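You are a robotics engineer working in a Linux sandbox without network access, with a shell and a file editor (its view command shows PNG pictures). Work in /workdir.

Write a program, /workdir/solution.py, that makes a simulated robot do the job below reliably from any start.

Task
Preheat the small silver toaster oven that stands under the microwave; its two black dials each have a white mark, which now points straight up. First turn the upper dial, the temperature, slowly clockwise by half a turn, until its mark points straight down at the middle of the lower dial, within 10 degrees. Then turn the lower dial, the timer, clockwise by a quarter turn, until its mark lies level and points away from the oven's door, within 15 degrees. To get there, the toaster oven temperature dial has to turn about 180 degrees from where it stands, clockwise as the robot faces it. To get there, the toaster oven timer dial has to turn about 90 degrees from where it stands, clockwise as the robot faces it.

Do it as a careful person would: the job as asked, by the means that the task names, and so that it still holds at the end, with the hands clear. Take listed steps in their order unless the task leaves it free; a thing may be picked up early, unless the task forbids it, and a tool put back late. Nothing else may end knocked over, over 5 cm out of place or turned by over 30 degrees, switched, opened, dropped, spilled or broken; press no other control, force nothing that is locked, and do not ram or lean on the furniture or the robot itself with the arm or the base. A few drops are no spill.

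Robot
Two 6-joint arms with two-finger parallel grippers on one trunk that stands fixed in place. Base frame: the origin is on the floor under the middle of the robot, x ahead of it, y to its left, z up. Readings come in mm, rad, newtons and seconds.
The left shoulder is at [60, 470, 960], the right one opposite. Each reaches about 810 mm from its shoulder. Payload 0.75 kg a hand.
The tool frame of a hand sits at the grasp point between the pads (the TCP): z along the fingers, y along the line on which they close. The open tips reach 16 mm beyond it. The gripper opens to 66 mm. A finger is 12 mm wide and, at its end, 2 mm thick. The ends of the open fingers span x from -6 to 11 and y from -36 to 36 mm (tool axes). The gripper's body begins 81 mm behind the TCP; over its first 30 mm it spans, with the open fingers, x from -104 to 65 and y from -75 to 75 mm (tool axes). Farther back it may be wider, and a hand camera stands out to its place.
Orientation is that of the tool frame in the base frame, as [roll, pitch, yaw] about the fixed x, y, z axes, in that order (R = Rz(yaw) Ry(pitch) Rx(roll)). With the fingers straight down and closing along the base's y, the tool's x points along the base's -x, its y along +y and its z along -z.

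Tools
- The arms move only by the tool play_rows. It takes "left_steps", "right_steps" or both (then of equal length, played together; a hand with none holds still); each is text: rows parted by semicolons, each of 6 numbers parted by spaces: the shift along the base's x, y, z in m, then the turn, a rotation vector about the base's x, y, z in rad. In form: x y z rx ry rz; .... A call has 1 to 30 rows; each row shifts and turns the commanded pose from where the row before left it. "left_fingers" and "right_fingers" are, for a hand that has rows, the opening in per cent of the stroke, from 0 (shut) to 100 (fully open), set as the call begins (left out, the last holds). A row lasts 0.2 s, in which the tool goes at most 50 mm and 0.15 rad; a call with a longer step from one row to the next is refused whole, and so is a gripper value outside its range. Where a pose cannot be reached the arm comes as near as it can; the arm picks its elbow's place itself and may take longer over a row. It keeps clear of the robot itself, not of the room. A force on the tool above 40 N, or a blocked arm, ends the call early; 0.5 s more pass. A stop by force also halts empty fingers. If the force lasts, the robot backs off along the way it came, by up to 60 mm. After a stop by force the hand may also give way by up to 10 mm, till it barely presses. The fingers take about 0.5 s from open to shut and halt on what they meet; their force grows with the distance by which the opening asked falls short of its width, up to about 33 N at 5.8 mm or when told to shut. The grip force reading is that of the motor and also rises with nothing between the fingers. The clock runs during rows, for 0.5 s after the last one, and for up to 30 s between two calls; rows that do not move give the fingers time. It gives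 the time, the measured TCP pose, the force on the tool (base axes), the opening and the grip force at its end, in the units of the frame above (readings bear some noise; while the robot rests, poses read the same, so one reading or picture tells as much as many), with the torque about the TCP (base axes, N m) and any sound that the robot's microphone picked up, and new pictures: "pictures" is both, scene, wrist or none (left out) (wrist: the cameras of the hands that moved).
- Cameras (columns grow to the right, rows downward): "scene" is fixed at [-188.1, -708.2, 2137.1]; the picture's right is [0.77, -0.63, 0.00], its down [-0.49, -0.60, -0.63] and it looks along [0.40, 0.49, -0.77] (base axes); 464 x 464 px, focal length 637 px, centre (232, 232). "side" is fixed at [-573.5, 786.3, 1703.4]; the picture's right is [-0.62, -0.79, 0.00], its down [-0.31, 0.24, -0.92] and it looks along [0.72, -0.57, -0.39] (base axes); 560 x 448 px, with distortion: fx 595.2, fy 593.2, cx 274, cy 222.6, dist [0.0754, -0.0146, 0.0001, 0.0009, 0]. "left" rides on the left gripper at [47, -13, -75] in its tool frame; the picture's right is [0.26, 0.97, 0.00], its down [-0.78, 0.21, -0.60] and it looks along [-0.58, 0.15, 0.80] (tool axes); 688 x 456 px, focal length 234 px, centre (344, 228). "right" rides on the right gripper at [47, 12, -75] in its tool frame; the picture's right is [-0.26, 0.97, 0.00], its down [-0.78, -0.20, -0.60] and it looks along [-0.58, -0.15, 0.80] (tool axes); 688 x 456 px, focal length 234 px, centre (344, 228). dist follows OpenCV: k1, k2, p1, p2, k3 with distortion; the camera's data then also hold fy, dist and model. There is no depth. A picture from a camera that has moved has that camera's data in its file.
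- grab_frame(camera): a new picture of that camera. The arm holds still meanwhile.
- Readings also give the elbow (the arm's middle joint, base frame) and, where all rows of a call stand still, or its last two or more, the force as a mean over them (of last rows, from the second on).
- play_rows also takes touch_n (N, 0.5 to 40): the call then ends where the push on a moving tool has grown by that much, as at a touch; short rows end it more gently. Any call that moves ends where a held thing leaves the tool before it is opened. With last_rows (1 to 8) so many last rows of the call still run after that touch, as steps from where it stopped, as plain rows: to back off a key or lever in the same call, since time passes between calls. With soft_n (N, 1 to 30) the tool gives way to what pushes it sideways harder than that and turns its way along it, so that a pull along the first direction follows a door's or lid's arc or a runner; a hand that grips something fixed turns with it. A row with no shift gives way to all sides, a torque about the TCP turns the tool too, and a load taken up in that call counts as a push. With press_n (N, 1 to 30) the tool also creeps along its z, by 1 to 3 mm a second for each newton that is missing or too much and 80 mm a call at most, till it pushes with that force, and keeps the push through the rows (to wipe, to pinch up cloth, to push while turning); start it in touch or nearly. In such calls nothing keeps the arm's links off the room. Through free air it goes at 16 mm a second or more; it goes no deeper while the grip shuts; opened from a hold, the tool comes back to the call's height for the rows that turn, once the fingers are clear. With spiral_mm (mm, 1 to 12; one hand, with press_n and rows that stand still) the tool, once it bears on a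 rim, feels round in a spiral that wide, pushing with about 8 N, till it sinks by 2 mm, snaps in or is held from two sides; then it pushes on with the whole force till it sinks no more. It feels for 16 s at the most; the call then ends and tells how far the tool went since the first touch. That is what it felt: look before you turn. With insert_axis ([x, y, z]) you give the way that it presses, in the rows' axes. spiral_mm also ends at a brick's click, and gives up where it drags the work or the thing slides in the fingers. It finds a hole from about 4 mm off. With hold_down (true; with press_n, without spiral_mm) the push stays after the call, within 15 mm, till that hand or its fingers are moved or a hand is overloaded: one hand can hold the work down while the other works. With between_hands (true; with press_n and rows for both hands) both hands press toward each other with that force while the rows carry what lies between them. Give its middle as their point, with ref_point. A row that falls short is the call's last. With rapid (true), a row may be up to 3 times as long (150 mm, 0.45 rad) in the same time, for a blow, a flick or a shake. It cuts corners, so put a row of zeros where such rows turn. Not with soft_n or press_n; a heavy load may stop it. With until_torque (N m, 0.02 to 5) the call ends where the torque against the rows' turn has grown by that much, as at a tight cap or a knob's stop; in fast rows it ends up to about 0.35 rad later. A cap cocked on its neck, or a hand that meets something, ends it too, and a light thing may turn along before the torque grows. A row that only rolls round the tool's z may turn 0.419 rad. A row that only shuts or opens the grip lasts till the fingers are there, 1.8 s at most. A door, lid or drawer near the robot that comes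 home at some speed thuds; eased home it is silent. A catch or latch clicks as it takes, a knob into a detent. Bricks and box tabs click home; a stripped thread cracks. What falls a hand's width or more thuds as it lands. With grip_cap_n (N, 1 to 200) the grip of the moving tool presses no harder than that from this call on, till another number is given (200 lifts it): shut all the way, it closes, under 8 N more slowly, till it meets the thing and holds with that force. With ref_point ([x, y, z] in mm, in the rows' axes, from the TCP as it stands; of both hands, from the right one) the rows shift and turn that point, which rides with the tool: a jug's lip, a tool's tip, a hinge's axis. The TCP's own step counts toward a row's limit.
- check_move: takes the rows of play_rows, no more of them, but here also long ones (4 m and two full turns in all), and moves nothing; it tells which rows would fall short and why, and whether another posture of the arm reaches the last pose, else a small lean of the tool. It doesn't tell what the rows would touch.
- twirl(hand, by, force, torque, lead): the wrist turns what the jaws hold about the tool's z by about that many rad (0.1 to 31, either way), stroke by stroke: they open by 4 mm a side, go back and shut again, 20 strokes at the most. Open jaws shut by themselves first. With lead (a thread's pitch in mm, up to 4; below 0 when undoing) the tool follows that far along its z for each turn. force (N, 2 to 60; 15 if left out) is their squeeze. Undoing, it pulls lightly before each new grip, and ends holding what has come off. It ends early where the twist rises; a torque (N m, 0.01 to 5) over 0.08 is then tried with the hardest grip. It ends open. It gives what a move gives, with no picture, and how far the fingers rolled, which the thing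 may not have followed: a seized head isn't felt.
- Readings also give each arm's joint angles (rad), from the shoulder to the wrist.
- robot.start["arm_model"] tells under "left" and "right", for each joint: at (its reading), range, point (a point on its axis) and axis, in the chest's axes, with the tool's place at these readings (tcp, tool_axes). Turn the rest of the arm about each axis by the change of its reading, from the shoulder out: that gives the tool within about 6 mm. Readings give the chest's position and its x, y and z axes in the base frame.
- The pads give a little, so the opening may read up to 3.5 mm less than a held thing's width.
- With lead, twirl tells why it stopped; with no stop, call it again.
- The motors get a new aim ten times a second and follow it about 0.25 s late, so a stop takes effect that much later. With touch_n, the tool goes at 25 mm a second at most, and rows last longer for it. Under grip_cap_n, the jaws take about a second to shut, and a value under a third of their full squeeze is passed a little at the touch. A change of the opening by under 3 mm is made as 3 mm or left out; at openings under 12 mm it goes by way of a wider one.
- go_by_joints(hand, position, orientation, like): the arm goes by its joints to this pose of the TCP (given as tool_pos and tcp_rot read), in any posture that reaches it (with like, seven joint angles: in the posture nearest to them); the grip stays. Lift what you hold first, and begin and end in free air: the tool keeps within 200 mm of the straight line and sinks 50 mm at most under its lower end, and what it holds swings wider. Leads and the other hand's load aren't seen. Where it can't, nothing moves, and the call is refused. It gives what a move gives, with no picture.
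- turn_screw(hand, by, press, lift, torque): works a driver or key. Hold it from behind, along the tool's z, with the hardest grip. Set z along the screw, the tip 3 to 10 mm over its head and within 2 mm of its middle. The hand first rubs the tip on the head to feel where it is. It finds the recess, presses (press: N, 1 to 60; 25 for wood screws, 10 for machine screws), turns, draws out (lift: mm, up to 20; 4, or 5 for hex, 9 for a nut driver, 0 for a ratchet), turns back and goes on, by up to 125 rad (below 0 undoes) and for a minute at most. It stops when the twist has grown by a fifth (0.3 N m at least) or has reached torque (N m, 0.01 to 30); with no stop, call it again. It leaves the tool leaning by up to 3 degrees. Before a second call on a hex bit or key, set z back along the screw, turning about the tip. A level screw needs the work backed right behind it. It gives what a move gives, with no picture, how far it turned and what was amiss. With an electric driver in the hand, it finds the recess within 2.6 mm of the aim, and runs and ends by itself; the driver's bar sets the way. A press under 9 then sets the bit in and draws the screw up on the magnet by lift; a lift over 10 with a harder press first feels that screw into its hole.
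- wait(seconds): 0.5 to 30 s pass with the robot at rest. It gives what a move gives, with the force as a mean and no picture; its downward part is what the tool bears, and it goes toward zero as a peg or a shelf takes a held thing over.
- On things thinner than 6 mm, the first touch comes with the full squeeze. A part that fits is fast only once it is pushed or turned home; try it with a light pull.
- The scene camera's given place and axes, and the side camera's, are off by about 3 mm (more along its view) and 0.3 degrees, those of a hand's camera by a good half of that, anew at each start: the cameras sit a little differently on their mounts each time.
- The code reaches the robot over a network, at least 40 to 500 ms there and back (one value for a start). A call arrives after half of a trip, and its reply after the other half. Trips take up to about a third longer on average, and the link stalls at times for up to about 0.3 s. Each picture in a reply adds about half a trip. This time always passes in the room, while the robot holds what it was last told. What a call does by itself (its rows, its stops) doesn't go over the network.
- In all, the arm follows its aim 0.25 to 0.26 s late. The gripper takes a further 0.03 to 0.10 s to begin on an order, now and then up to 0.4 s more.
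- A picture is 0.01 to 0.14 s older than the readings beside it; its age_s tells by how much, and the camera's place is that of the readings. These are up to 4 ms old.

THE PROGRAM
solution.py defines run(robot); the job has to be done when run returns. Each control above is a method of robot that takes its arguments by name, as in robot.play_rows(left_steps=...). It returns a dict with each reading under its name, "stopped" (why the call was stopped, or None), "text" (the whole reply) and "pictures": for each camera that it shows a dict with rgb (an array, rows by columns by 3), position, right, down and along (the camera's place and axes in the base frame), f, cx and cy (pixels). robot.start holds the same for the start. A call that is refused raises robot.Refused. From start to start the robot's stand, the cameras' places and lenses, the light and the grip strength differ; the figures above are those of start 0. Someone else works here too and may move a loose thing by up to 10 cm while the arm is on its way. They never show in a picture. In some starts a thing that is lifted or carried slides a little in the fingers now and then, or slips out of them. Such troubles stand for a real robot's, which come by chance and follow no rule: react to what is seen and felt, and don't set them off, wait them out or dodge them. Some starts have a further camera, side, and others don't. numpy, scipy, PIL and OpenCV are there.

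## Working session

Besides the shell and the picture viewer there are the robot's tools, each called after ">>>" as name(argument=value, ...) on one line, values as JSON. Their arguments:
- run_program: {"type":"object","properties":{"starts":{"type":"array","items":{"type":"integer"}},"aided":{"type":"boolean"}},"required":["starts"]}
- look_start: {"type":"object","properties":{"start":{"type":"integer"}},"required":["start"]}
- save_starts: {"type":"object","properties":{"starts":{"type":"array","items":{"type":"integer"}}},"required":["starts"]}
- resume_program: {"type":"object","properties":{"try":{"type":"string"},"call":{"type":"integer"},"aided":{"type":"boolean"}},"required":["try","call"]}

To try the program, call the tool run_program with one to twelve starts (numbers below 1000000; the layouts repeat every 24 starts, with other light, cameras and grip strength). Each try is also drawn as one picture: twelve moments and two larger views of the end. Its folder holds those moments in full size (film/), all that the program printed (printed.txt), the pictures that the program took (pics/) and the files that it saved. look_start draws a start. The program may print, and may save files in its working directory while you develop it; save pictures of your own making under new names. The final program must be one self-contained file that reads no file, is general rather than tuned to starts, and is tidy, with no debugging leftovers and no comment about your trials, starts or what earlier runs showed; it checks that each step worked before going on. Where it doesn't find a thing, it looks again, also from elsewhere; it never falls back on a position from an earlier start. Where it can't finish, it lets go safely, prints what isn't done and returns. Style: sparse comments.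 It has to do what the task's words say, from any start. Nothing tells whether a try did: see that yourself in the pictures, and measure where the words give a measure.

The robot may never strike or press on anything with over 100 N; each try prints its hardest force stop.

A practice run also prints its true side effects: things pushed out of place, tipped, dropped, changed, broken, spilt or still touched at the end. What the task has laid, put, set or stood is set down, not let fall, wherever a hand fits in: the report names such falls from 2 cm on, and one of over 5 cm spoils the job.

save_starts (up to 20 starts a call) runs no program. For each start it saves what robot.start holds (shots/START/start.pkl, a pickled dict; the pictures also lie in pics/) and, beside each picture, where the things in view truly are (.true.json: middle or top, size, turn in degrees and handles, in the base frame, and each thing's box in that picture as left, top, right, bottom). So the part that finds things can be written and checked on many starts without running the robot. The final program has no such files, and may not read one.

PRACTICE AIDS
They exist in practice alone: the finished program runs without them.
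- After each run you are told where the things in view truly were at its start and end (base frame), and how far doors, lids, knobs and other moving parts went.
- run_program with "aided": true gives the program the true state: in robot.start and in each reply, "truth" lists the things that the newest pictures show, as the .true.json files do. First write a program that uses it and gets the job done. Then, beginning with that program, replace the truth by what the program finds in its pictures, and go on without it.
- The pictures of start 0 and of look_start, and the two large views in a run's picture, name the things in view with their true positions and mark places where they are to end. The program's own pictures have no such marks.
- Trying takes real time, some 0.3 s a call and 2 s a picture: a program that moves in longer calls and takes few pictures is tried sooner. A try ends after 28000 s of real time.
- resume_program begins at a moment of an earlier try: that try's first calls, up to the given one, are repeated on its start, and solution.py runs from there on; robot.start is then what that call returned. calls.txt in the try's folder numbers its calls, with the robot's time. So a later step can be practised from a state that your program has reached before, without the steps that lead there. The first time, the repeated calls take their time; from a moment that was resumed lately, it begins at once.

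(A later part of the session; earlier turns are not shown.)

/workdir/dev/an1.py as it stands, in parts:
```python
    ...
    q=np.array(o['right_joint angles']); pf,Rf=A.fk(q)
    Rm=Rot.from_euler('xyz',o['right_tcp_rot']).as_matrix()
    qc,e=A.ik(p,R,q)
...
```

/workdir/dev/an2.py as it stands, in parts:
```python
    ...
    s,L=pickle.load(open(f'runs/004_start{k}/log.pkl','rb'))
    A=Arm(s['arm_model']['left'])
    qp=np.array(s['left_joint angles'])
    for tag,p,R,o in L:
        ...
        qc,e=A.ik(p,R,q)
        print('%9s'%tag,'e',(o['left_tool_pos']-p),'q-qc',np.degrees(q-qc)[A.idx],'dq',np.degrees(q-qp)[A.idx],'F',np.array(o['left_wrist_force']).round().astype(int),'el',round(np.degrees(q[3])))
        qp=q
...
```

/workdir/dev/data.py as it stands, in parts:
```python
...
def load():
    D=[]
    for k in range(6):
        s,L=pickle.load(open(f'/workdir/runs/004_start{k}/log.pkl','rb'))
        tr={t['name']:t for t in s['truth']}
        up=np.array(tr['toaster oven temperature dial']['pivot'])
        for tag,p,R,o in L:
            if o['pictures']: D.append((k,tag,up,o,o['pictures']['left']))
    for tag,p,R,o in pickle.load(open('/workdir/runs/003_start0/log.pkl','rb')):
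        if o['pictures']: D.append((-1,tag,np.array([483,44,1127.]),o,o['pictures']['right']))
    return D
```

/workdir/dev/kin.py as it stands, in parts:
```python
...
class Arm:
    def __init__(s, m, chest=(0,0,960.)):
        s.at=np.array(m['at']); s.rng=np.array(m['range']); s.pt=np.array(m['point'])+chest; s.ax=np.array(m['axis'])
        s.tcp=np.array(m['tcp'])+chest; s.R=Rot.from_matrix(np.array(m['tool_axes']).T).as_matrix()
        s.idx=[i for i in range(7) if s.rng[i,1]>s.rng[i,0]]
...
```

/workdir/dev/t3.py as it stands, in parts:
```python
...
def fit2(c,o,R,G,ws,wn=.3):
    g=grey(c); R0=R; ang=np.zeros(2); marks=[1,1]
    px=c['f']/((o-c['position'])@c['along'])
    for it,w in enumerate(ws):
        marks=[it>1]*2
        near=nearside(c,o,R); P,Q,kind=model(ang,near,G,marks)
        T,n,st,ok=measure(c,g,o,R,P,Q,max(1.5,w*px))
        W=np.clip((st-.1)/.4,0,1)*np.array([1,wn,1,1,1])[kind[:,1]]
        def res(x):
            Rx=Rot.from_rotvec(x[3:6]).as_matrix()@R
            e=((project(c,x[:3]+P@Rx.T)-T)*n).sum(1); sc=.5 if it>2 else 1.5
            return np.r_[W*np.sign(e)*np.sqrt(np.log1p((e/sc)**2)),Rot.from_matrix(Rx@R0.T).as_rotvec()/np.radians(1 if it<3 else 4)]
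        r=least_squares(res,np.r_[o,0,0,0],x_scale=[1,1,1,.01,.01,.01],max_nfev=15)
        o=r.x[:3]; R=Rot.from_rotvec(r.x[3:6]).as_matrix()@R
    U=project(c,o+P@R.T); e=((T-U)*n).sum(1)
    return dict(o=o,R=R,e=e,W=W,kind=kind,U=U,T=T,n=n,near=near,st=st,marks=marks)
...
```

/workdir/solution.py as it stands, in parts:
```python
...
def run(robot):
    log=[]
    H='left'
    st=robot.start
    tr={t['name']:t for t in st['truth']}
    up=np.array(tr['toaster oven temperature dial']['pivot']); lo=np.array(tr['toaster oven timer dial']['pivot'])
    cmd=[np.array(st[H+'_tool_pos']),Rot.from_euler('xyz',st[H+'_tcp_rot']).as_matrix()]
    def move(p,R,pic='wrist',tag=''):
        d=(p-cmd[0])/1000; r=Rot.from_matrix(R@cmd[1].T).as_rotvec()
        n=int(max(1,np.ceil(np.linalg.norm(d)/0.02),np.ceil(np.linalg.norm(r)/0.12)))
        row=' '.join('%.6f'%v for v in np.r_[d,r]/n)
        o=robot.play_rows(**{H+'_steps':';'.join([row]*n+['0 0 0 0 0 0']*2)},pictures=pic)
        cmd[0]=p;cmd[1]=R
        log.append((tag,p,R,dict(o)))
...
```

View /workdir/pics/a.png

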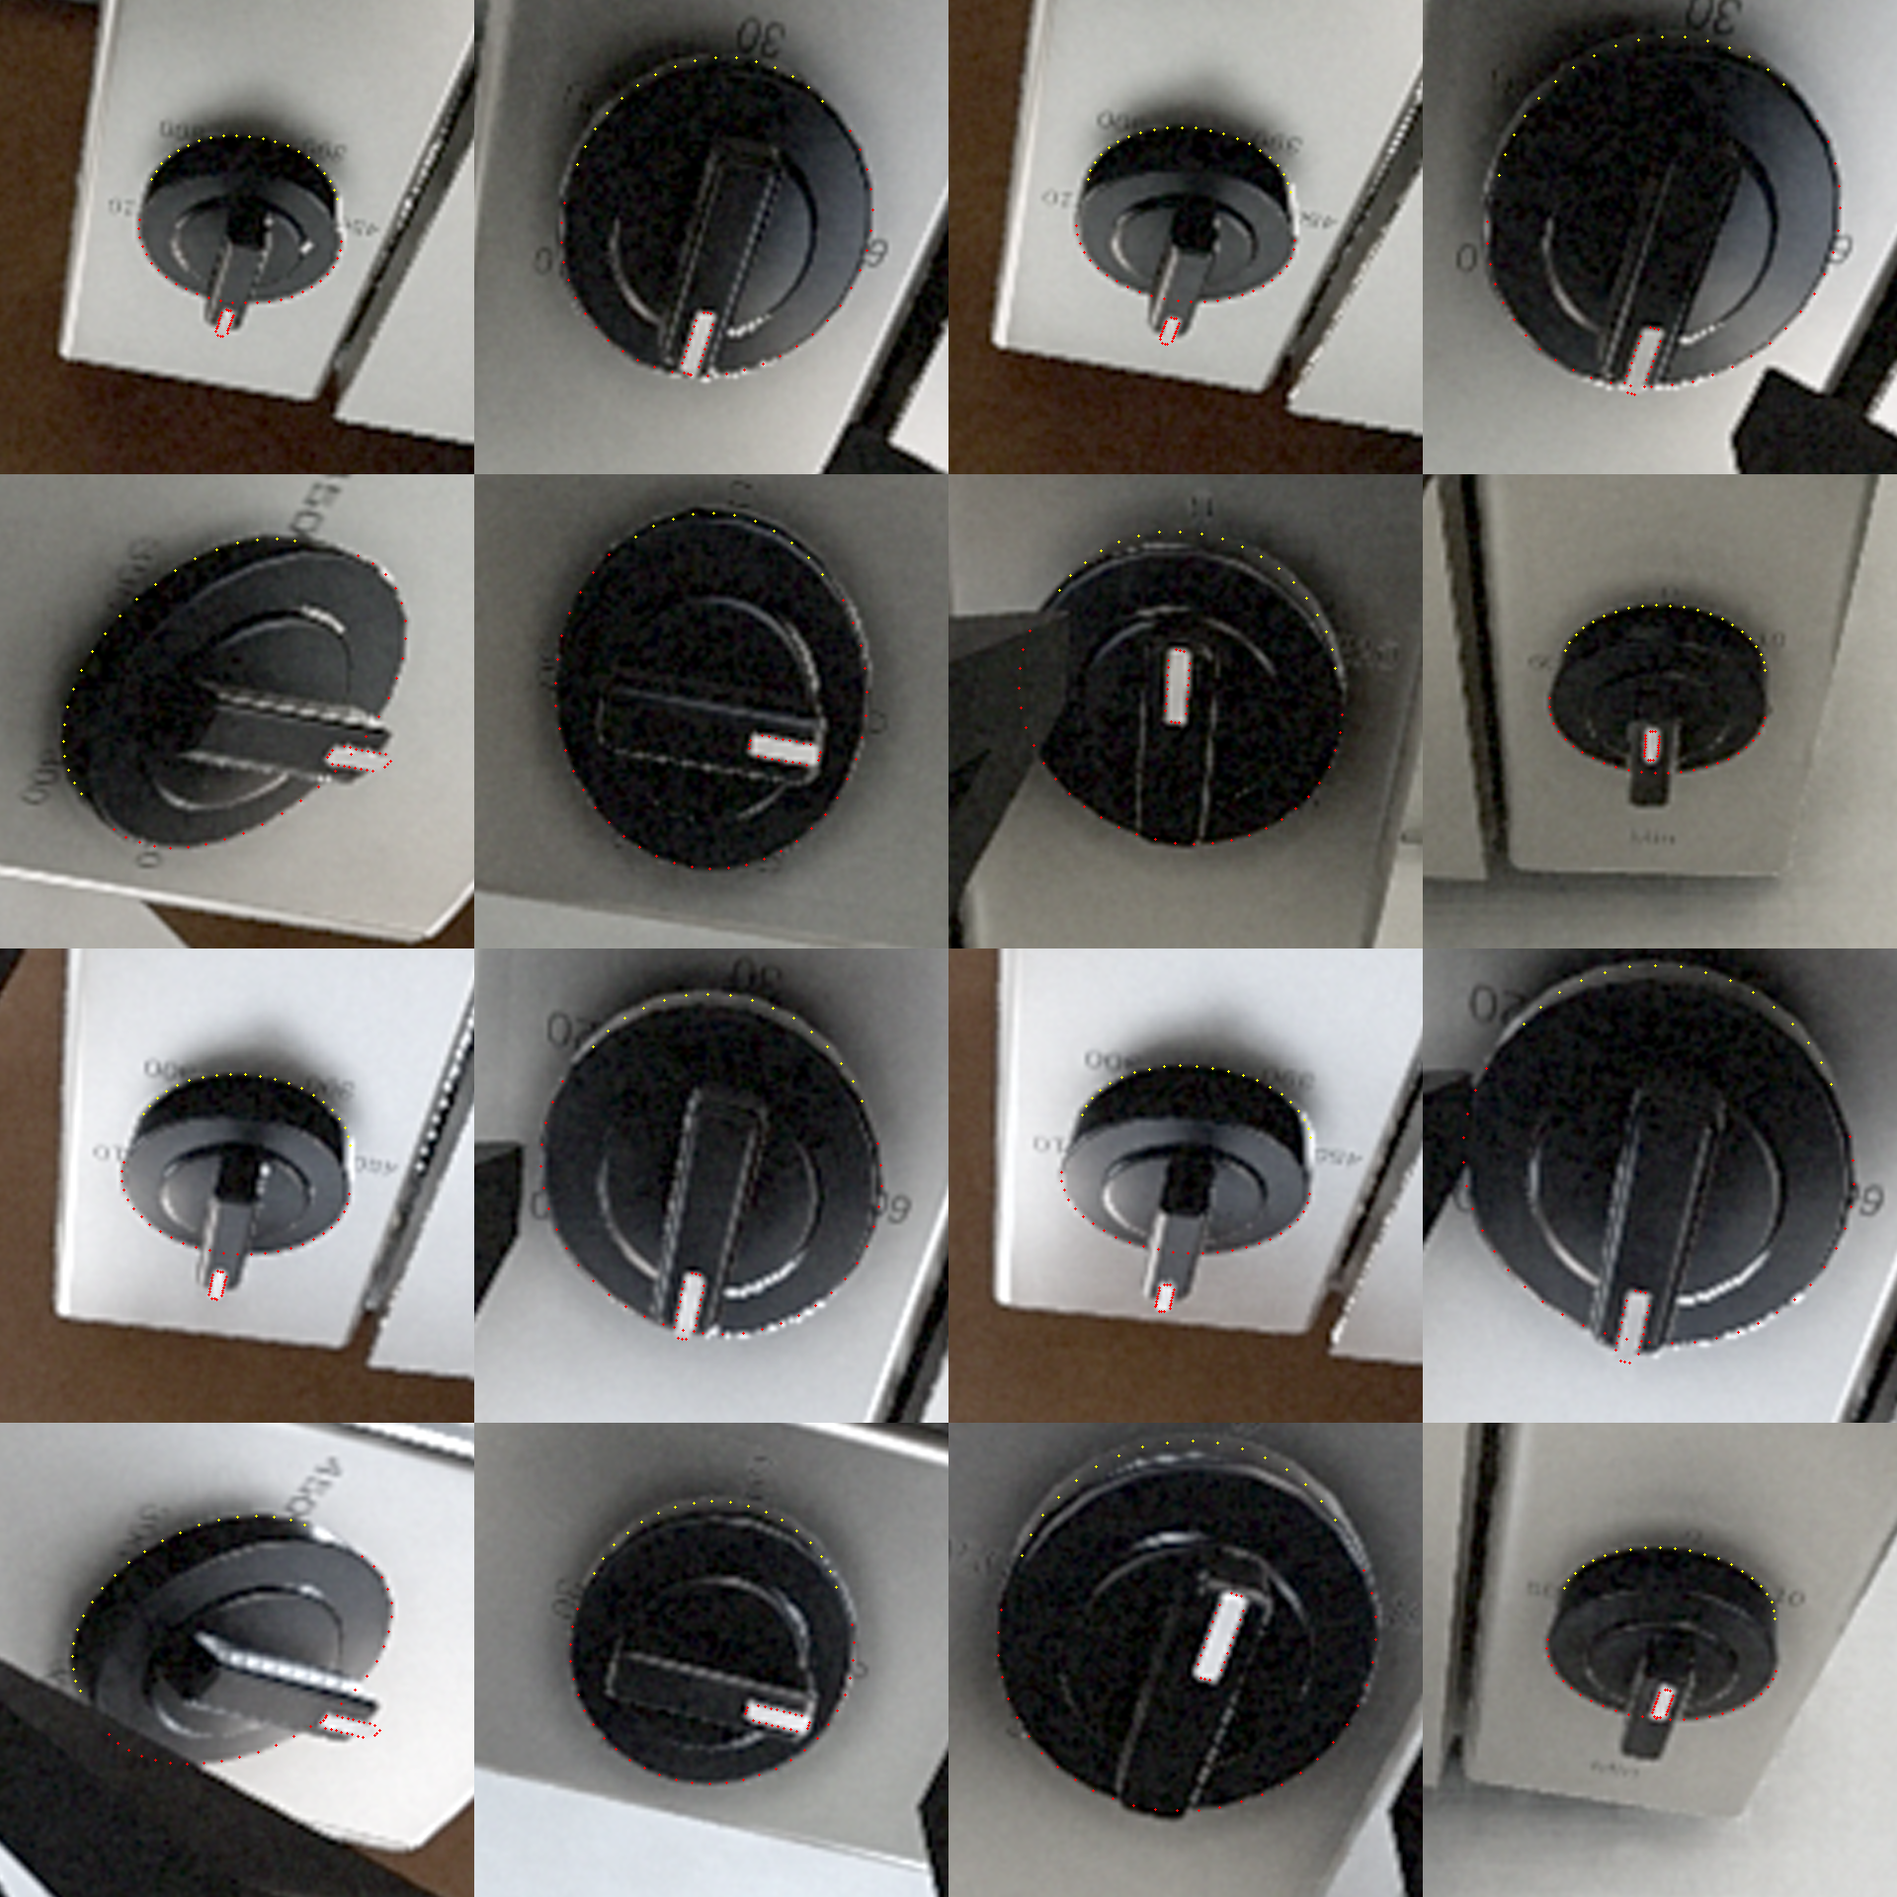

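```bash
cd /workdir; cat > dev/src.py <<'EOF'
"""Preheat the toaster oven: temperature dial by half a turn, then timer dial by a quarter turn.

The arm's readings are off by centimetres and degrees, so the hand is steered by its own camera:
a model of the two dials is fitted to each picture. Lengths are in mm, angles in rad.
"""
from dataclasses import dataclass, replace

import cv2
import numpy as np
from scipy.ndimage import map_coordinates, maximum_filter
from scipy.optimize import least_squares
from scipy.spatial.transform import Rotation

DEG = np.pi / 180
X, Y, Z = np.eye(3)

# Panel frame: origin on the face of the upper dial's skirt, x into the oven, z up.
# A dial is a round skirt with a raised bar, which bears the mark at one end.
UPPER, LOWER = 0, 1
NAMES = ("temperature dial", "timer dial")
TARGETS = (180 * DEG, 90 * DEG)
TOLERANCES = (10 * DEG, 15 * DEG)
SPACING = 114.0
SKIRT_RADIUS, SKIRT_HEIGHT = 22.3, 10.0
BAR_HEIGHT = 15.0
MARK_FROM, MARK_TO, MARK_HALF_WIDTH = 5.6, 15.0, 1.26

# With its camera below the fingers, the left wrist has the travel for a clockwise half turn.
HAND = "left"
FACING = np.column_stack([-Z, Y, X])
GRIP_DISTANCE = 20.5  # from the TCP to the skirt; the fingertips reach 16 beyond the TCP
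HELD_OPENING = (3.0, 13.0)
TURN_PER_ROW = 3 * DEG
SLACK = np.array([0.12, 1.05, 0, 0.45, 0.15, 0.22, 0.2]) * DEG  # half of each joint's dead band
SAG = np.array([0, 1.4, 0, 0, 0.55, 0, 0]) * DEG
MIN_ELBOW = 48 * DEG  # a straighter arm reads its own friction as a large force
STILL = np.zeros(6)


class Failed(Exception):
    pass


def turned(vector):
    return Rotation.from_rotvec(vector).as_matrix()


def rotvec(matrix):
    return Rotation.from_matrix(matrix).as_rotvec()


# ---------------------------------------------------------------- seeing

@dataclass
class Panel:
    origin: np.ndarray
    axes: np.ndarray
    angles: np.ndarray  # of the marks, clockwise from straight up
    seen: tuple = (False, False)

    def to_base(self, points):
        return self.origin + points @ self.axes.T


def middle(dial):
    return -SPACING * dial * Z


def radial(angle):
    return np.stack([np.zeros_like(angle), -np.sin(angle), np.cos(angle)], -1)


def on_bar(dial, angle, along, across):
    return (middle(dial) - BAR_HEIGHT * X + along[..., None] * radial(angle)
            + across[..., None] * radial(angle + np.pi / 2))


class View:
    def __init__(self, picture):
        self.picture = picture
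        self.position = np.asarray(picture["position"], float)
        self.axes = np.array([picture["right"], picture["down"], picture["along"]], float)
        self.grey = np.asarray(picture["rgb"], np.float32).mean(2)
        self.log = np.log(cv2.GaussianBlur(self.grey, (0, 0), 0.6) + 12)

    def project(self, points):
        p = (points - self.position) @ self.axes.T
        centre = np.array([self.picture["cx"], self.picture["cy"]]) - 0.5
        return centre + self.picture["f"] * p[..., :2] / np.maximum(p[..., 2:], 1.0)

    @staticmethod
    def sample(image, pixels):
        return map_coordinates(image, [pixels[..., 1], pixels[..., 0]], order=1, cval=np.nan)

    def shade(self, points):
        return self.sample(self.log, self.project(points))


RIM = np.arange(48) * np.pi / 24


def rim_points(view, panel, dial, grow=0.0):
    """The skirt's outline: its foot on the side towards the camera, its face elsewhere."""
    eye = (view.position - panel.origin) @ panel.axes - middle(dial)
    foot = radial(RIM) @ eye > SKIRT_RADIUS
    points = middle(dial) + (SKIRT_RADIUS + grow) * radial(RIM) + SKIRT_HEIGHT * np.outer(foot, X)
    return points, foot


def mark_points(dial, angle):
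    """Points on the mark's edges, and their tangents with the bright side on the left."""
    side = np.linspace(MARK_FROM + 1.3, MARK_TO - 1.3, 8)
    end = np.array([-0.5, 0, 0.5])
    along = np.r_[side, side, [MARK_FROM] * 3, [MARK_TO] * 3]
    across = np.r_[[MARK_HALF_WIDTH] * 8, [-MARK_HALF_WIDTH] * 8, end, end]
    heading = np.repeat([0, np.pi, np.pi / 2, -np.pi / 2], [8, 8, 3, 3])
    return on_bar(dial, angle, along, across), radial(angle + heading)


def find_edges(view, panel, points, tangents, reach):
    """The nearby dark-to-bright edge for each model point: pixel, normal and weight."""
    pixels = view.project(panel.to_base(points))
    along = view.project(panel.to_base(points + 0.5 * tangents)) - pixels
    length = np.linalg.norm(along, axis=1) + 1e-9
    along /= length[:, None]
    normal = np.column_stack([along[:, 1], -along[:, 0]])
    reach = max(1.5, 2 * reach * np.median(length))
    steps = np.arange(-reach - 1, reach + 1.01, 0.25)
    line = pixels[:, None] + normal[:, None] * steps[:, None]
    profile = np.mean([view.sample(view.grey, line + s * along[:, None]) for s in (-0.7, 0, 0.7)], 0)
    profile[np.isnan(profile).any(1)] = 0
    rise = profile[:, 6:] - profile[:, :-6]
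    contrast = rise / ((profile[:, 6:] + profile[:, :-6]) / 2 + 15)
    peak = (rise[:, 1:-1] >= rise[:, :-2]) & (rise[:, 1:-1] > rise[:, 2:])
    contrast, steps = np.where(peak, contrast[:, 1:-1], 0), steps[4:-4]
    best = np.argmax(contrast * (1 - 0.5 * (steps / (reach + 1)) ** 2), 1)
    rows = np.arange(len(best))
    a, b, c = (rise[rows, best + i] for i in range(3))
    offset = steps[best] + 0.25 * np.clip(0.5 * (a - c) / np.minimum(a - 2 * b + c, -1e-6), -1, 1)
    return pixels + normal * offset[:, None], normal, np.clip((contrast[rows, best] - 0.08) / 0.35, 0, 1)


def centre_on_skirts(view, panel, reach):
    """Shift the model to where its outlines part dark skirts from the brighter panel."""
    inner, outer = (panel.to_base(np.vstack([rim_points(view, panel, d, grow)[0][::2]
                                             for d in (UPPER, LOWER)])) for grow in (-2.0, 2.0))
    steps = np.arange(-reach, reach + 0.1, 1.5)
    sideways = np.stack(np.meshgrid([0], steps, steps), -1).reshape(-1, 3)
    ray = panel.to_base(middle(0.5)) - view.position
    shifts = np.vstack([sideways + share * ray for share in (-0.04, -0.02, 0, 0.02, 0.04)])
    contrast = view.shade(outer + shifts[:, None]) - view.shade(inner + shifts[:, None])
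    score = np.tanh(np.nan_to_num(contrast) / 0.8).sum(1)
    return replace(panel, origin=panel.origin + shifts[np.argmax(score)])


def scan_mark(view, panel, dial, spread):
    """The angle at which the bar shows a white stripe between darker flanks, or None."""
    angles = panel.angles[dial] + np.arange(-spread, spread, 2 * DEG)
    along, across = np.meshgrid(np.linspace(MARK_FROM + 1.5, MARK_TO - 1.5, 6),
                                [-2.8, -0.6, 0, 0.6, 2.8], indexing="ij")
    shade = np.nan_to_num(view.shade(panel.to_base(on_bar(dial, angles[:, None, None], along, across))))
    stripe = shade[..., 1:4].mean(-1) - np.maximum(shade[..., 0], shade[..., 4])
    score = np.sort(stripe, 1)[:, :5].mean(1)
    return angles[np.argmax(score)] if score.max() > 0.12 else None


def fit_edges(view, panel, marked, reach, prior, tilt):
    """One robust fit to the edges within reach; also each dial's share of outline and mark found."""
    rims = [rim_points(view, panel, d) for d in (UPPER, LOWER)]

    def model(angles):
        return np.vstack([points for points, _ in rims] + [mark_points(d, angles[d])[0] for d in marked])

    tangents = [radial(RIM + np.pi / 2)] * 2 + [mark_points(d, panel.angles[d])[1] for d in marked]
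    trust = np.concatenate([np.where(foot, 0.3, 1.0) for _, foot in rims] + [np.ones(22)] * len(marked))
    edges, normals, weights = find_edges(view, panel, model(panel.angles), np.vstack(tangents), reach)
    scale = 0.5 if reach < 1.5 else 1.2

    def moved(x):
        return Panel(panel.origin + x[:3], turned(x[3:6] * DEG) @ panel.axes, panel.angles + x[6:] * DEG)

    def misses(p):
        return ((view.project(p.to_base(model(p.angles))) - edges) * normals).sum(1)

    def residuals(x):
        p = moved(x)
        miss = misses(p)
        return np.r_[trust * weights * np.sign(miss) * np.sqrt(np.log1p((miss / scale) ** 2)),
                     (p.origin - prior.origin) / 30, rotvec(p.axes @ prior.axes.T) / tilt, x[6:] / 30]

    fitted = moved(least_squares(residuals, np.zeros(8), max_nfev=12).x)
    found = trust * (weights > 0.1) * (np.abs(misses(fitted)) < 1.0)
    parts = np.split(np.arange(len(found)), np.cumsum([len(t) for t in tangents])[:-1])
    shares = [found[part].sum() / trust[part].sum() for part in parts]
    return fitted, shares[:2], dict(zip(marked, shares[2:]))


def fit_panel(view, prior, spreads, tilt):
    """Refine the panel's pose and the marks' angles; spreads and tilt tell how unsure the prior is."""
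    panel = centre_on_skirts(view, prior, 12)
    for reach in (3.0, 2.0, 1.2):
        panel = fit_edges(view, panel, [], reach, prior, tilt)[0]
    scans = {d: scan_mark(view, panel, d, spreads[d]) for d in (UPPER, LOWER)}
    marked = [d for d in scans if scans[d] is not None]
    panel.angles = np.array([scans[d] if d in marked else prior.angles[d] for d in scans])
    for reach in (1.2, 0.9, 0.8):
        panel, outlines, marks = fit_edges(view, panel, marked, reach, prior, tilt)
    panel.seen = tuple(outlines[d] > 0.55 and marks.get(d, 0) > 0.6 for d in (UPPER, LOWER))
    panel.angles = np.where(panel.seen, panel.angles, prior.angles)
    return panel


def disc_pairs(view):
    """Guesses at the panel, best first: two dark discs of a dial's size, one above the other."""
    step = 3.0
    drop = round(SPACING / step)
    pairs = []
    for depth in np.geomspace(110, 700, 44):
        reach = np.arange(-int(min(1.4 * depth, 480) / step), int(min(1.4 * depth, 480) / step)) * step
        right, down = np.meshgrid(reach, reach)
        plane = view.position + np.stack([np.full_like(right, depth), -right, -down], -1)
        shade = cv2.remap(view.log, view.project(plane).astype(np.float32), None, cv2.INTER_LINEAR)

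        def ring(radius):
            offsets = np.rint(radius / step * radial(RIM[::3])[:, :0:-1]).astype(int)
            return np.array([np.roll(shade, offset, (0, 1)) for offset in offsets])

        inner = ring(18)
        contrast = np.sort(np.tanh(ring(28) - inner) * (inner > 2), 0)
        discs = contrast[1:10].mean(0)
        below = maximum_filter(discs, (5, 11))
        score = np.minimum(discs, np.roll(below, -drop, 0))[:-drop - 3]
        for i, j in np.argwhere((discs == maximum_filter(discs, 9))[:-drop - 3] & (score > 0.2)):
            window = np.s_[i + drop - 2:i + drop + 3, max(j - 5, 0):j + 6]
            upper, lower = plane[i, j], plane[window].reshape(-1, 3)[np.argmax(discs[window])]
            gap = upper - lower
            origin = view.position + (upper - view.position) * SPACING / np.linalg.norm(gap)
            pairs.append((discs[i, j] + below[i + drop, j], origin, np.arctan2(-gap[1], gap[2])))
    pairs.sort(key=lambda pair: -pair[0])
    return [(origin, turned(roll * X)) for _, origin, roll in pairs]


def find_panel(view, angles, spreads):
    for origin, axes in disc_pairs(view)[:12]:
        panel = fit_panel(view, Panel(origin, axes, angles), spreads, 4 * DEG)
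        if all(panel.seen):
            return panel
    return None


# ---------------------------------------------------------------- moving

class Arm:
    def __init__(self, robot):
        self.robot = robot
        self.state = robot.start
        self.slack = np.zeros(7)
        model = robot.start["arm_model"][HAND]
        chest, frame = np.array(robot.start["chest position"]), np.array(robot.start["chest axes"])
        self.rest, self.limits = np.array(model["at"]), np.array(model["range"])
        self.points, self.axes = chest + np.array(model["point"]) @ frame, np.array(model["axis"]) @ frame
        self.tcp = chest + np.array(model["tcp"]) @ frame
        self.tool = Rotation.from_matrix((np.array(model["tool_axes"]) @ frame).T).as_matrix()

    @property
    def joints(self):
        return np.array(self.state[HAND + "_joint angles"])

    @property
    def pose(self):
        return (np.array(self.state[HAND + "_tool_pos"]),
                Rotation.from_euler("xyz", self.state[HAND + "_tcp_rot"]).as_matrix())

    @property
    def opening(self):
        return self.state[HAND + "_opening"]

    def forward(self, joints):
        position, axes = self.tcp, self.tool
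        turns = turned(self.axes * (joints - self.rest)[:, None])
        for point, turn in zip(self.points[::-1], turns[::-1]):
            position, axes = point + turn @ (position - point), turn @ axes
        return position, axes

    def inverse(self, position, axes, near):
        def miss(joints):
            p, a = self.forward(joints)
            return np.r_[p - position, 200 * rotvec(a @ axes.T), 0.01 * (joints - near)]

        low, high = self.limits[:, 0] - 1e-3, self.limits[:, 1] + 1e-3
        result = least_squares(miss, np.clip(near, low + 5e-4, high - 5e-4), bounds=(low, high))
        if np.linalg.norm(result.fun) > 2:
            raise Failed("a pose is out of reach")
        return result.x

    def play(self, rows, **options):
        """Play rows of (shift, rotation vector); tells whether they ran to their end."""
        for first in range(0, len(rows), 30):
            text = ";".join(" ".join(f"{v:.6f}" for v in np.r_[row[:3] / 1000, row[3:]])
                            for row in rows[first:first + 30])
            self.state = self.robot.play_rows(**{HAND + "_steps": text}, **options)
            if self.state["stopped"]:
                self.slack = np.zeros(7)
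                return False
        return True

    def step(self, start, end):
        (p0, a0), (p1, a1) = self.forward(start - SAG), self.forward(end - SAG)
        return np.r_[p1 - p0, rotvec(a1 @ a0.T)]

    def move(self, position, axes, speed=20.0):
        """Go straight to a pose, first taking up the dead band of each joint that reverses."""
        here, facing = self.pose
        start = self.joints
        p, a = self.forward(start)
        shift, turn = position - here, rotvec(axes @ facing.T)
        if np.linalg.norm(turn) > 2.5:
            raise Failed("the hand would have to turn too far at once")
        late = self.inverse(p + 0.85 * shift, turned(0.85 * turn) @ a, start)
        goal = self.inverse(p + shift, turned(turn) @ a, late)
        slack = np.where(np.abs(goal - late) > 0.01 * DEG, np.sign(goal - late) * SLACK, self.slack)
        rows = [self.step(start + self.slack, start + slack) / 2] * 2
        way = self.step(start + slack, goal + slack)
        count = int(max(np.linalg.norm(way[:3]) / speed, np.linalg.norm(way[3:]) / 0.12)) + 2
        self.slack = slack
        return self.play(rows + [way / count] * count + [STILL])

    def roll(self, angle, per_row):
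        axis = self.forward(self.joints + self.slack - SAG)[1][:, 2]
        count = int(abs(angle) / per_row) + 1
        self.slack[6] = np.sign(angle * self.axes[6] @ self.tool[:, 2]) * SLACK[6]
        return self.play([np.r_[0, 0, 0, axis * angle / count]] * count + [STILL])

    def fingers(self, percent):
        return self.play([STILL] * 5, **{HAND + "_fingers": percent})

    def view(self):
        return View(self.robot.grab_frame(camera=HAND)["pictures"][HAND])


# ---------------------------------------------------------------- the job

class Job:
    def __init__(self, robot):
        self.arm = Arm(robot)
        self.panel = None
        self.lean = np.eye(3)
        self.spreads = [15 * DEG, 15 * DEG]
        self.done = []

    def search(self):
        """Look for the dials from places that lie no farther ahead than the hand's rest."""
        ahead, side, height = self.arm.pose[0] - [20, 0, 0]
        if not self.arm.move(np.array([ahead, side / 2, height - 30]), FACING):
            raise Failed("the arm was stopped on its way")
        for y, z in ((0.1, -110), (-0.05, -70), (0.2, -110), (0.35, -70), (0.1, 0), (0.55, -30)):
            if not self.arm.move(np.array([ahead, y * side, height + z]), FACING):
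                raise Failed("the arm was stopped on its way")
            self.panel = find_panel(self.arm.view(), np.zeros(2), self.spreads)
            if self.panel:
                return
        raise Failed("the dials were not found")

    def look(self, dial):
        view = self.arm.view()
        panel = fit_panel(view, self.panel, self.spreads, 1.5 * DEG)
        if not panel.seen[dial]:
            panel = find_panel(view, self.panel.angles, self.spreads)
        if panel:
            self.panel = panel
            self.spreads = [15 * DEG if seen else spread for seen, spread in zip(panel.seen, self.spreads)]
        return panel is not None

    def pose_at(self, dial, distance, roll, aside=(0, 0)):
        position = self.panel.to_base(middle(dial) + [-GRIP_DISTANCE - distance, *aside])
        axes = self.panel.axes @ self.lean @ turned(roll * X) @ FACING
        return position + GRIP_DISTANCE / 2 * (self.panel.axes[:, 0] - axes[:, 2]), axes

    def choose_lean(self, dial):
        """Swing the wrist a little towards the shoulder where the arm would be nearly straight."""
        towards = np.sign(self.panel.origin[1] - self.arm.points[1][1])
        for angle in np.arange(0, 8.5) * DEG:
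            self.lean = turned(towards * angle * Z)
            try:
                if self.arm.inverse(*self.pose_at(dial, 0, 0), self.arm.joints)[3] > MIN_ELBOW:
                    return
            except Failed:
                continue

    def offset(self, dial):
        """Where the grip on the bar lies from the hand: shift and turn, in the hand's axes."""
        position, axes = self.pose_at(dial, 0, self.panel.angles[dial])
        here, facing = self.arm.pose
        return (position - here) @ facing, rotvec(facing.T @ axes)

    def back_off(self, distance):
        self.arm.fingers(100)
        here, facing = self.arm.pose
        return self.arm.move(here - distance * facing[:, 2], facing, speed=10)

    def reach(self, dial):
        """Bring the open fingers round the bar, looking after each step."""
        for distance in (70, 30):
            if self.offset(dial)[0][2] > distance - 10:
                if not (self.arm.move(*self.pose_at(dial, distance, self.panel.angles[dial])) and self.look(dial)):
                    return False
        for _ in range(7):
            shift, turn = self.offset(dial)
            print("   offset", shift.round(1), (turn / DEG).round(1))
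            if np.abs(shift).max() < 1.5 and np.abs(turn).max() < 2 * DEG:
                return True
            if not (self.arm.move(*self.pose_at(dial, 0, self.panel.angles[dial]), speed=6) and self.look(dial)):
                return False
        return np.abs(self.offset(dial)[0]).max() < 3

    def stroke(self, dial):
        """Grip the bar, turn it slowly to its target and let go."""
        angle = TARGETS[dial] - self.panel.angles[dial] + self.offset(dial)[1][2]
        if self.arm.fingers(0) and HELD_OPENING[0] < self.arm.opening < HELD_OPENING[1]:
            before = self.arm.joints[6]
            self.arm.roll(angle, TURN_PER_ROW)
            self.panel.angles[dial] += np.sign(angle) * abs(self.arm.joints[6] - before)
        self.spreads[dial] = np.pi
        self.arm.fingers(100)

    def set_dial(self, dial):
        self.choose_lean(dial)
        for _ in range(4):
            if not self.reach(dial):
                raise Failed("lost")
            self.stroke(dial)
            if not self.look(dial):
                raise Failed("lost")
            print(NAMES[dial], (self.panel.angles / DEG).round(1))
            if abs(self.panel.angles[dial] - TARGETS[dial]) < 0.4 * TOLERANCES[dial]:
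                break
        self.back_off(70)
        self.look(dial)
        print(NAMES[dial], (self.panel.angles / DEG).round(1), self.panel.seen)


def run(robot):
    job = Job(robot)
    job.search()
    job.set_dial(UPPER)
    job.arm.roll(-job.panel.angles[UPPER], 0.25)
    job.set_dial(LOWER)
EOF
cat > dev/hook.py <<'EOF'


_run = run
def run(robot):
    import pickle, traceback
    log = []
    class Spy:
        start = robot.start
        Refused = robot.Refused
        def __getattr__(self, name):
            f = getattr(robot, name)
            def call(**kw):
                o = f(**kw)
                log.append((name, kw, dict(o)))
                if name != "grab_frame":
                    F = np.array(o["left_wrist_force"])
                    extra = [l for l in o["text"].splitlines() if not l.startswith(("left", "right", "chest", "time", "truth"))]
                    print(f"  [{len(log)}] t={o['time']} rows={kw.get('left_steps','').count(';')+1} p={o['left_tool_pos']} F={F} |{np.linalg.norm(F):.0f}| T={o['left_torque']} op={o['left_opening']} g={o['left_finger_force']} el={np.degrees(o['left_joint angles'][3]):.0f} {o['stopped'] or ''} {str(extra)[:200] if extra else ''}")
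                elif "truth" in o:
                    print("      true", [t["now"] for t in o["truth"] if "toaster" in t["name"] and "dial" in t["name"]])
                return o
            return call
    try:
        _run(Spy())
    except Exception:
        print(traceback.format_exc())
    pickle.dump((dict(robot.start), log), open("log.pkl", "wb"))
EOF
cat > dev/t4.py <<'EOF'
import sys,time; sys.path.insert(0,'dev')
from src import *; from data import load; import pickle
np.set_printoptions(precision=1,suppress=True,linewidth=200,formatter={'float':lambda v:'%6.1f'%v})
P=None
for k,tag,up,o,c in load():
    v=View(c); t=time.time()
    if tag=='far': P=find_panel(v,np.zeros(2),[15*DEG]*2)
    else: P=fit_panel(v,P,[np.pi,np.pi],1.5*DEG)
    print(k,'%9s'%tag,P.origin-up,rotvec(P.axes)/DEG,P.angles/DEG,[int(s) for s in P.seen],'%.2f'%(time.time()-t))
EOF
python3 dev/t4.py
```

```text
0       far [   2.5   39.2  -11.6] [  -2.6    2.5    4.2] [   1.2    1.5] [1, 1] 1.34
0     lo100 [   3.2   35.0   -7.0] [  -3.0    1.9    4.8] [  -0.9    0.8] [1, 1] 0.21
0      lo60 [   3.2   33.0   -5.4] [  -3.2    1.8    4.8] [  -1.4    1.0] [1, 1] 0.20
0      lo40 [   3.2   32.1   -4.8] [  -3.4    1.8    4.2] [   2.0    2.2] [1, 1] 0.19
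0   lo80r90 [   2.9   34.4   -8.4] [  -3.5    2.0    4.3] [   0.9   -0.1] [1, 1] 0.27
0      up70 [   0.2   24.7  -10.5] [  -3.5    2.2    4.1] [   1.0   -0.1] [1, 0] 0.22
0      up40 [   0.2   23.1   -8.8] [  -3.5    2.5    3.8] [   1.1   -0.1] [1, 0] 0.19
0  up80r180 [  -2.4   26.0  -11.8] [  -3.3    2.3    3.8] [   0.1    0.8] [1, 1] 0.18
0  up45r180 [  -2.0   24.1   -9.5] [  -3.6    2.3    3.7] [   0.6    1.1] [1, 1] 0.26
1       far [  -3.1   18.3  -24.3] [   0.2    2.2    1.0] [   3.4    1.9] [1, 1] 1.42
1     lo100 [  -3.4   14.5  -14.5] [  -0.5    2.6    2.4] [  -2.2    0.2] [1, 1] 0.31
1      lo60 [  -3.2   13.6  -12.5] [  -0.6    2.2    2.5] [  -1.8    0.1] [1, 1] 0.22
1      lo40 [  -3.0   13.5  -11.4] [  -0.9    2.2    1.7] [   0.7    1.4] [1, 1] 0.25
1   lo80r90 [  -3.2   16.3  -10.3] [  -0.9    2.0    1.7] [   0.2   -0.1] [1, 1] 0.28
1      up70 [  -7.4    8.9  -12.4] [  -0.9    1.8    1.9] [  -0.0   -0.1] [1, 0] 0.18
1      up40 [  -7.1    8.4  -10.9] [  -1.0    2.1    1.4] [   0.3   -0.1] [1, 0] 0.18
1  up80r180 [  -8.8    8.0   -7.7] [  -0.9    2.0    0.6] [   0.8    0.3] [1, 1] 0.23
1  up45r180 [  -8.8    7.7   -6.2] [  -1.0    2.0    0.3] [   0.6    0.4] [1, 1] 0.23
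2       far [  -5.0    8.6    2.8] [   1.7    0.8    1.7] [  -0.3    0.8] [1, 1] 1.37
2     lo100 [  -5.1    5.5    2.1] [   1.5    0.4    1.9] [   0.3    0.4] [1, 1] 0.18
2      lo60 [  -4.7    4.5    2.5] [   1.5   -0.1    1.9] [   1.0    1.0] [1, 1] 0.20
2      lo40 [  -4.9    3.9    2.2] [   1.5   -0.1    2.0] [   0.6    0.5] [1, 1] 0.24
2   lo80r90 [  -4.7    2.8    2.2] [   1.4   -0.2    1.1] [   1.7   -0.3] [1, 1] 0.23
2      up70 [  -4.7    8.4    1.1] [   1.4   -0.2    1.4] [   1.9   -0.3] [1, 0] 0.19
2      up40 [  -4.1    7.7    1.3] [   1.4    0.1    1.3] [   2.6   -0.3] [1, 0] 0.21
2  up80r180 [  -4.7    6.6   -1.2] [   1.4    0.1    1.0] [   1.3    0.1] [1, 1] 0.23
2  up45r180 [  -4.7    6.1   -1.1] [   1.4    0.1    1.0] [   0.6    0.2] [1, 1] 0.28
3       far [   6.3   43.8  -23.0] [  -0.0    3.8    4.9] [   1.9    2.4] [1, 1] 1.39
3     lo100 [   7.3   38.4  -16.4] [  -0.8    3.3    5.7] [  -0.4    0.4] [1, 1] 0.17
3      lo60 [   7.4   35.9  -14.0] [  -1.0    3.0    6.1] [  -1.7    0.1] [1, 1] 0.18
3      lo40 [   7.6   35.0  -12.8] [  -1.4    3.2    5.4] [   1.3    1.4] [1, 1] 0.25
3   lo80r90 [   7.0   37.3  -12.5] [  -1.2    3.1    5.3] [  -0.2   -0.1] [1, 1] 0.36
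3      up70 [   2.1   29.7  -18.8] [  -1.2    4.1    5.1] [   0.3   -0.1] [1, 0] 0.21
3      up40 [   1.9   27.4  -16.6] [  -1.2    4.0    4.7] [  -0.2   -0.1] [1, 0] 0.21
3  up80r180 [  -0.8   26.1  -16.0] [  -1.3    3.5    4.1] [   0.5   -0.2] [1, 1] 0.25
3  up45r180 [   1.3   24.6  -14.3] [  -1.6    4.0    3.6] [   0.2    0.5] [1, 1] 0.19
4       far [ -21.8  -18.8   12.4] [   0.5   -1.2   -2.2] [   0.2    0.6] [1, 1] 1.47
4     lo100 [ -22.7  -15.1    6.7] [   1.3   -1.4   -1.3] [  -1.2    0.2] [1, 1] 0.24
4      lo60 [ -22.6  -14.3    5.2] [   1.4   -1.3   -1.1] [  -1.1   -0.3] [1, 1] 0.23
4      lo40 [ -22.6  -13.6    5.0] [   1.4   -1.4   -1.3] [   0.4    0.5] [1, 1] 0.23
4   lo80r90 [ -22.2  -14.7    6.0] [   1.0   -1.8   -1.6] [   1.4   -0.3] [1, 1] 0.20
4      up70 [ -20.0   -9.3    6.6] [   1.0   -1.5   -1.1] [   1.1   -0.3] [1, 0] 0.20
4      up40 [ -20.1   -8.4    5.5] [   1.0   -1.5   -0.6] [   0.2   -0.3] [1, 0] 0.23
4  up80r180 [ -19.7   -8.2    7.2] [   1.3   -2.1   -0.9] [   0.4    0.4] [1, 1] 0.18
4  up45r180 [ -19.1   -7.7    5.8] [   1.4   -1.9   -0.9] [   0.3    0.4] [1, 1] 0.14
5       far [ -21.9  -21.2   -2.8] [  -0.5    0.3   -2.4] [   0.4    0.8] [1, 1] 1.24
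5     lo100 [ -24.1  -14.4   -2.5] [  -0.2    0.3   -2.1] [  -0.4    0.4] [1, 1] 0.15
5      lo60 [ -24.0  -13.2   -2.1] [  -0.1   -0.0   -1.7] [ 163.7   -0.2] [1, 1] 0.21
5      lo40 [ -24.2  -12.0   -2.0] [  -0.1   -0.1   -2.3] [   0.5    0.5] [1, 1] 0.21
5   lo80r90 [ -24.2  -13.5    0.2] [  -0.5   -0.7   -2.3] [   0.8   -0.4] [1, 1] 0.15
5      up70 [ -23.9  -12.8    1.1] [  -0.5   -0.5   -1.9] [   0.7   -0.4] [1, 0] 0.19
5      up40 [ -24.0  -11.7    0.8] [  -0.5   -0.7   -2.0] [   0.9   -0.4] [1, 0] 0.23
5  up80r180 [ -23.4  -15.1    3.1] [  -0.3   -1.2   -2.6] [   0.7    0.6] [1, 1] 0.21
5  up45r180 [ -23.5  -13.6    3.1] [  -0.2   -1.1   -2.5] [   0.6    0.4] [1, 1] 0.20
-1       far [ -15.9   -1.1    7.5] [   2.5   -0.9    1.1] [   0.0    0.6] [1, 1] 1.44
-1     lo150 [ -15.8   -1.6    4.9] [   2.4   -1.0    1.0] [  -1.2   -0.7] [1, 1] 0.23
-1     lo100 [ -16.6   -1.7    3.3] [   2.4   -0.7    0.9] [  -1.1    0.1] [1, 1] 0.18
-1      lo60 [ -17.0   -1.8    2.5] [   2.3   -0.7    0.7] [  -2.0    0.4] [1, 1] 0.22
-1      lo35 [ -16.6   -1.8    2.0] [   2.3   -0.7    0.5] [  -1.1    0.4] [1, 1] 0.21
-1     up100 [ -14.8    1.0    3.4] [   2.3   -0.7    0.3] [   0.0    0.4] [1, 0] 0.20
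-1      up60 [ -11.6    1.4    5.0] [   2.3   -1.7    0.6] [  -1.7    0.4] [1, 0] 0.23
-1      up35 [ -14.9    1.9    2.1] [   2.3   -0.9    0.5] [  -0.8    0.4] [1, 0] 0.21
-1   up60r90 [ -15.0    1.0    4.3] [   2.0   -1.1    0.3] [   1.5   -0.3] [1, 1] 0.24
-1  up60r180 [ -15.1    2.7    4.5] [   2.1   -1.2    0.3] [   1.8    0.1] [1, 1] 0.24
-1  up35r180 [ -15.4    2.6    4.7] [   2.2   -1.3    0.3] [   0.4    0.4] [1, 1] 0.21
-1 up120r180 [ -15.3    2.7    5.4] [   2.2   -1.4    0.2] [   1.9    0.5] [1, 1] 0.25
```

```bash
cd /workdir; cat dev/src.py dev/hook.py > solution.py
```

```text
(no output)
```

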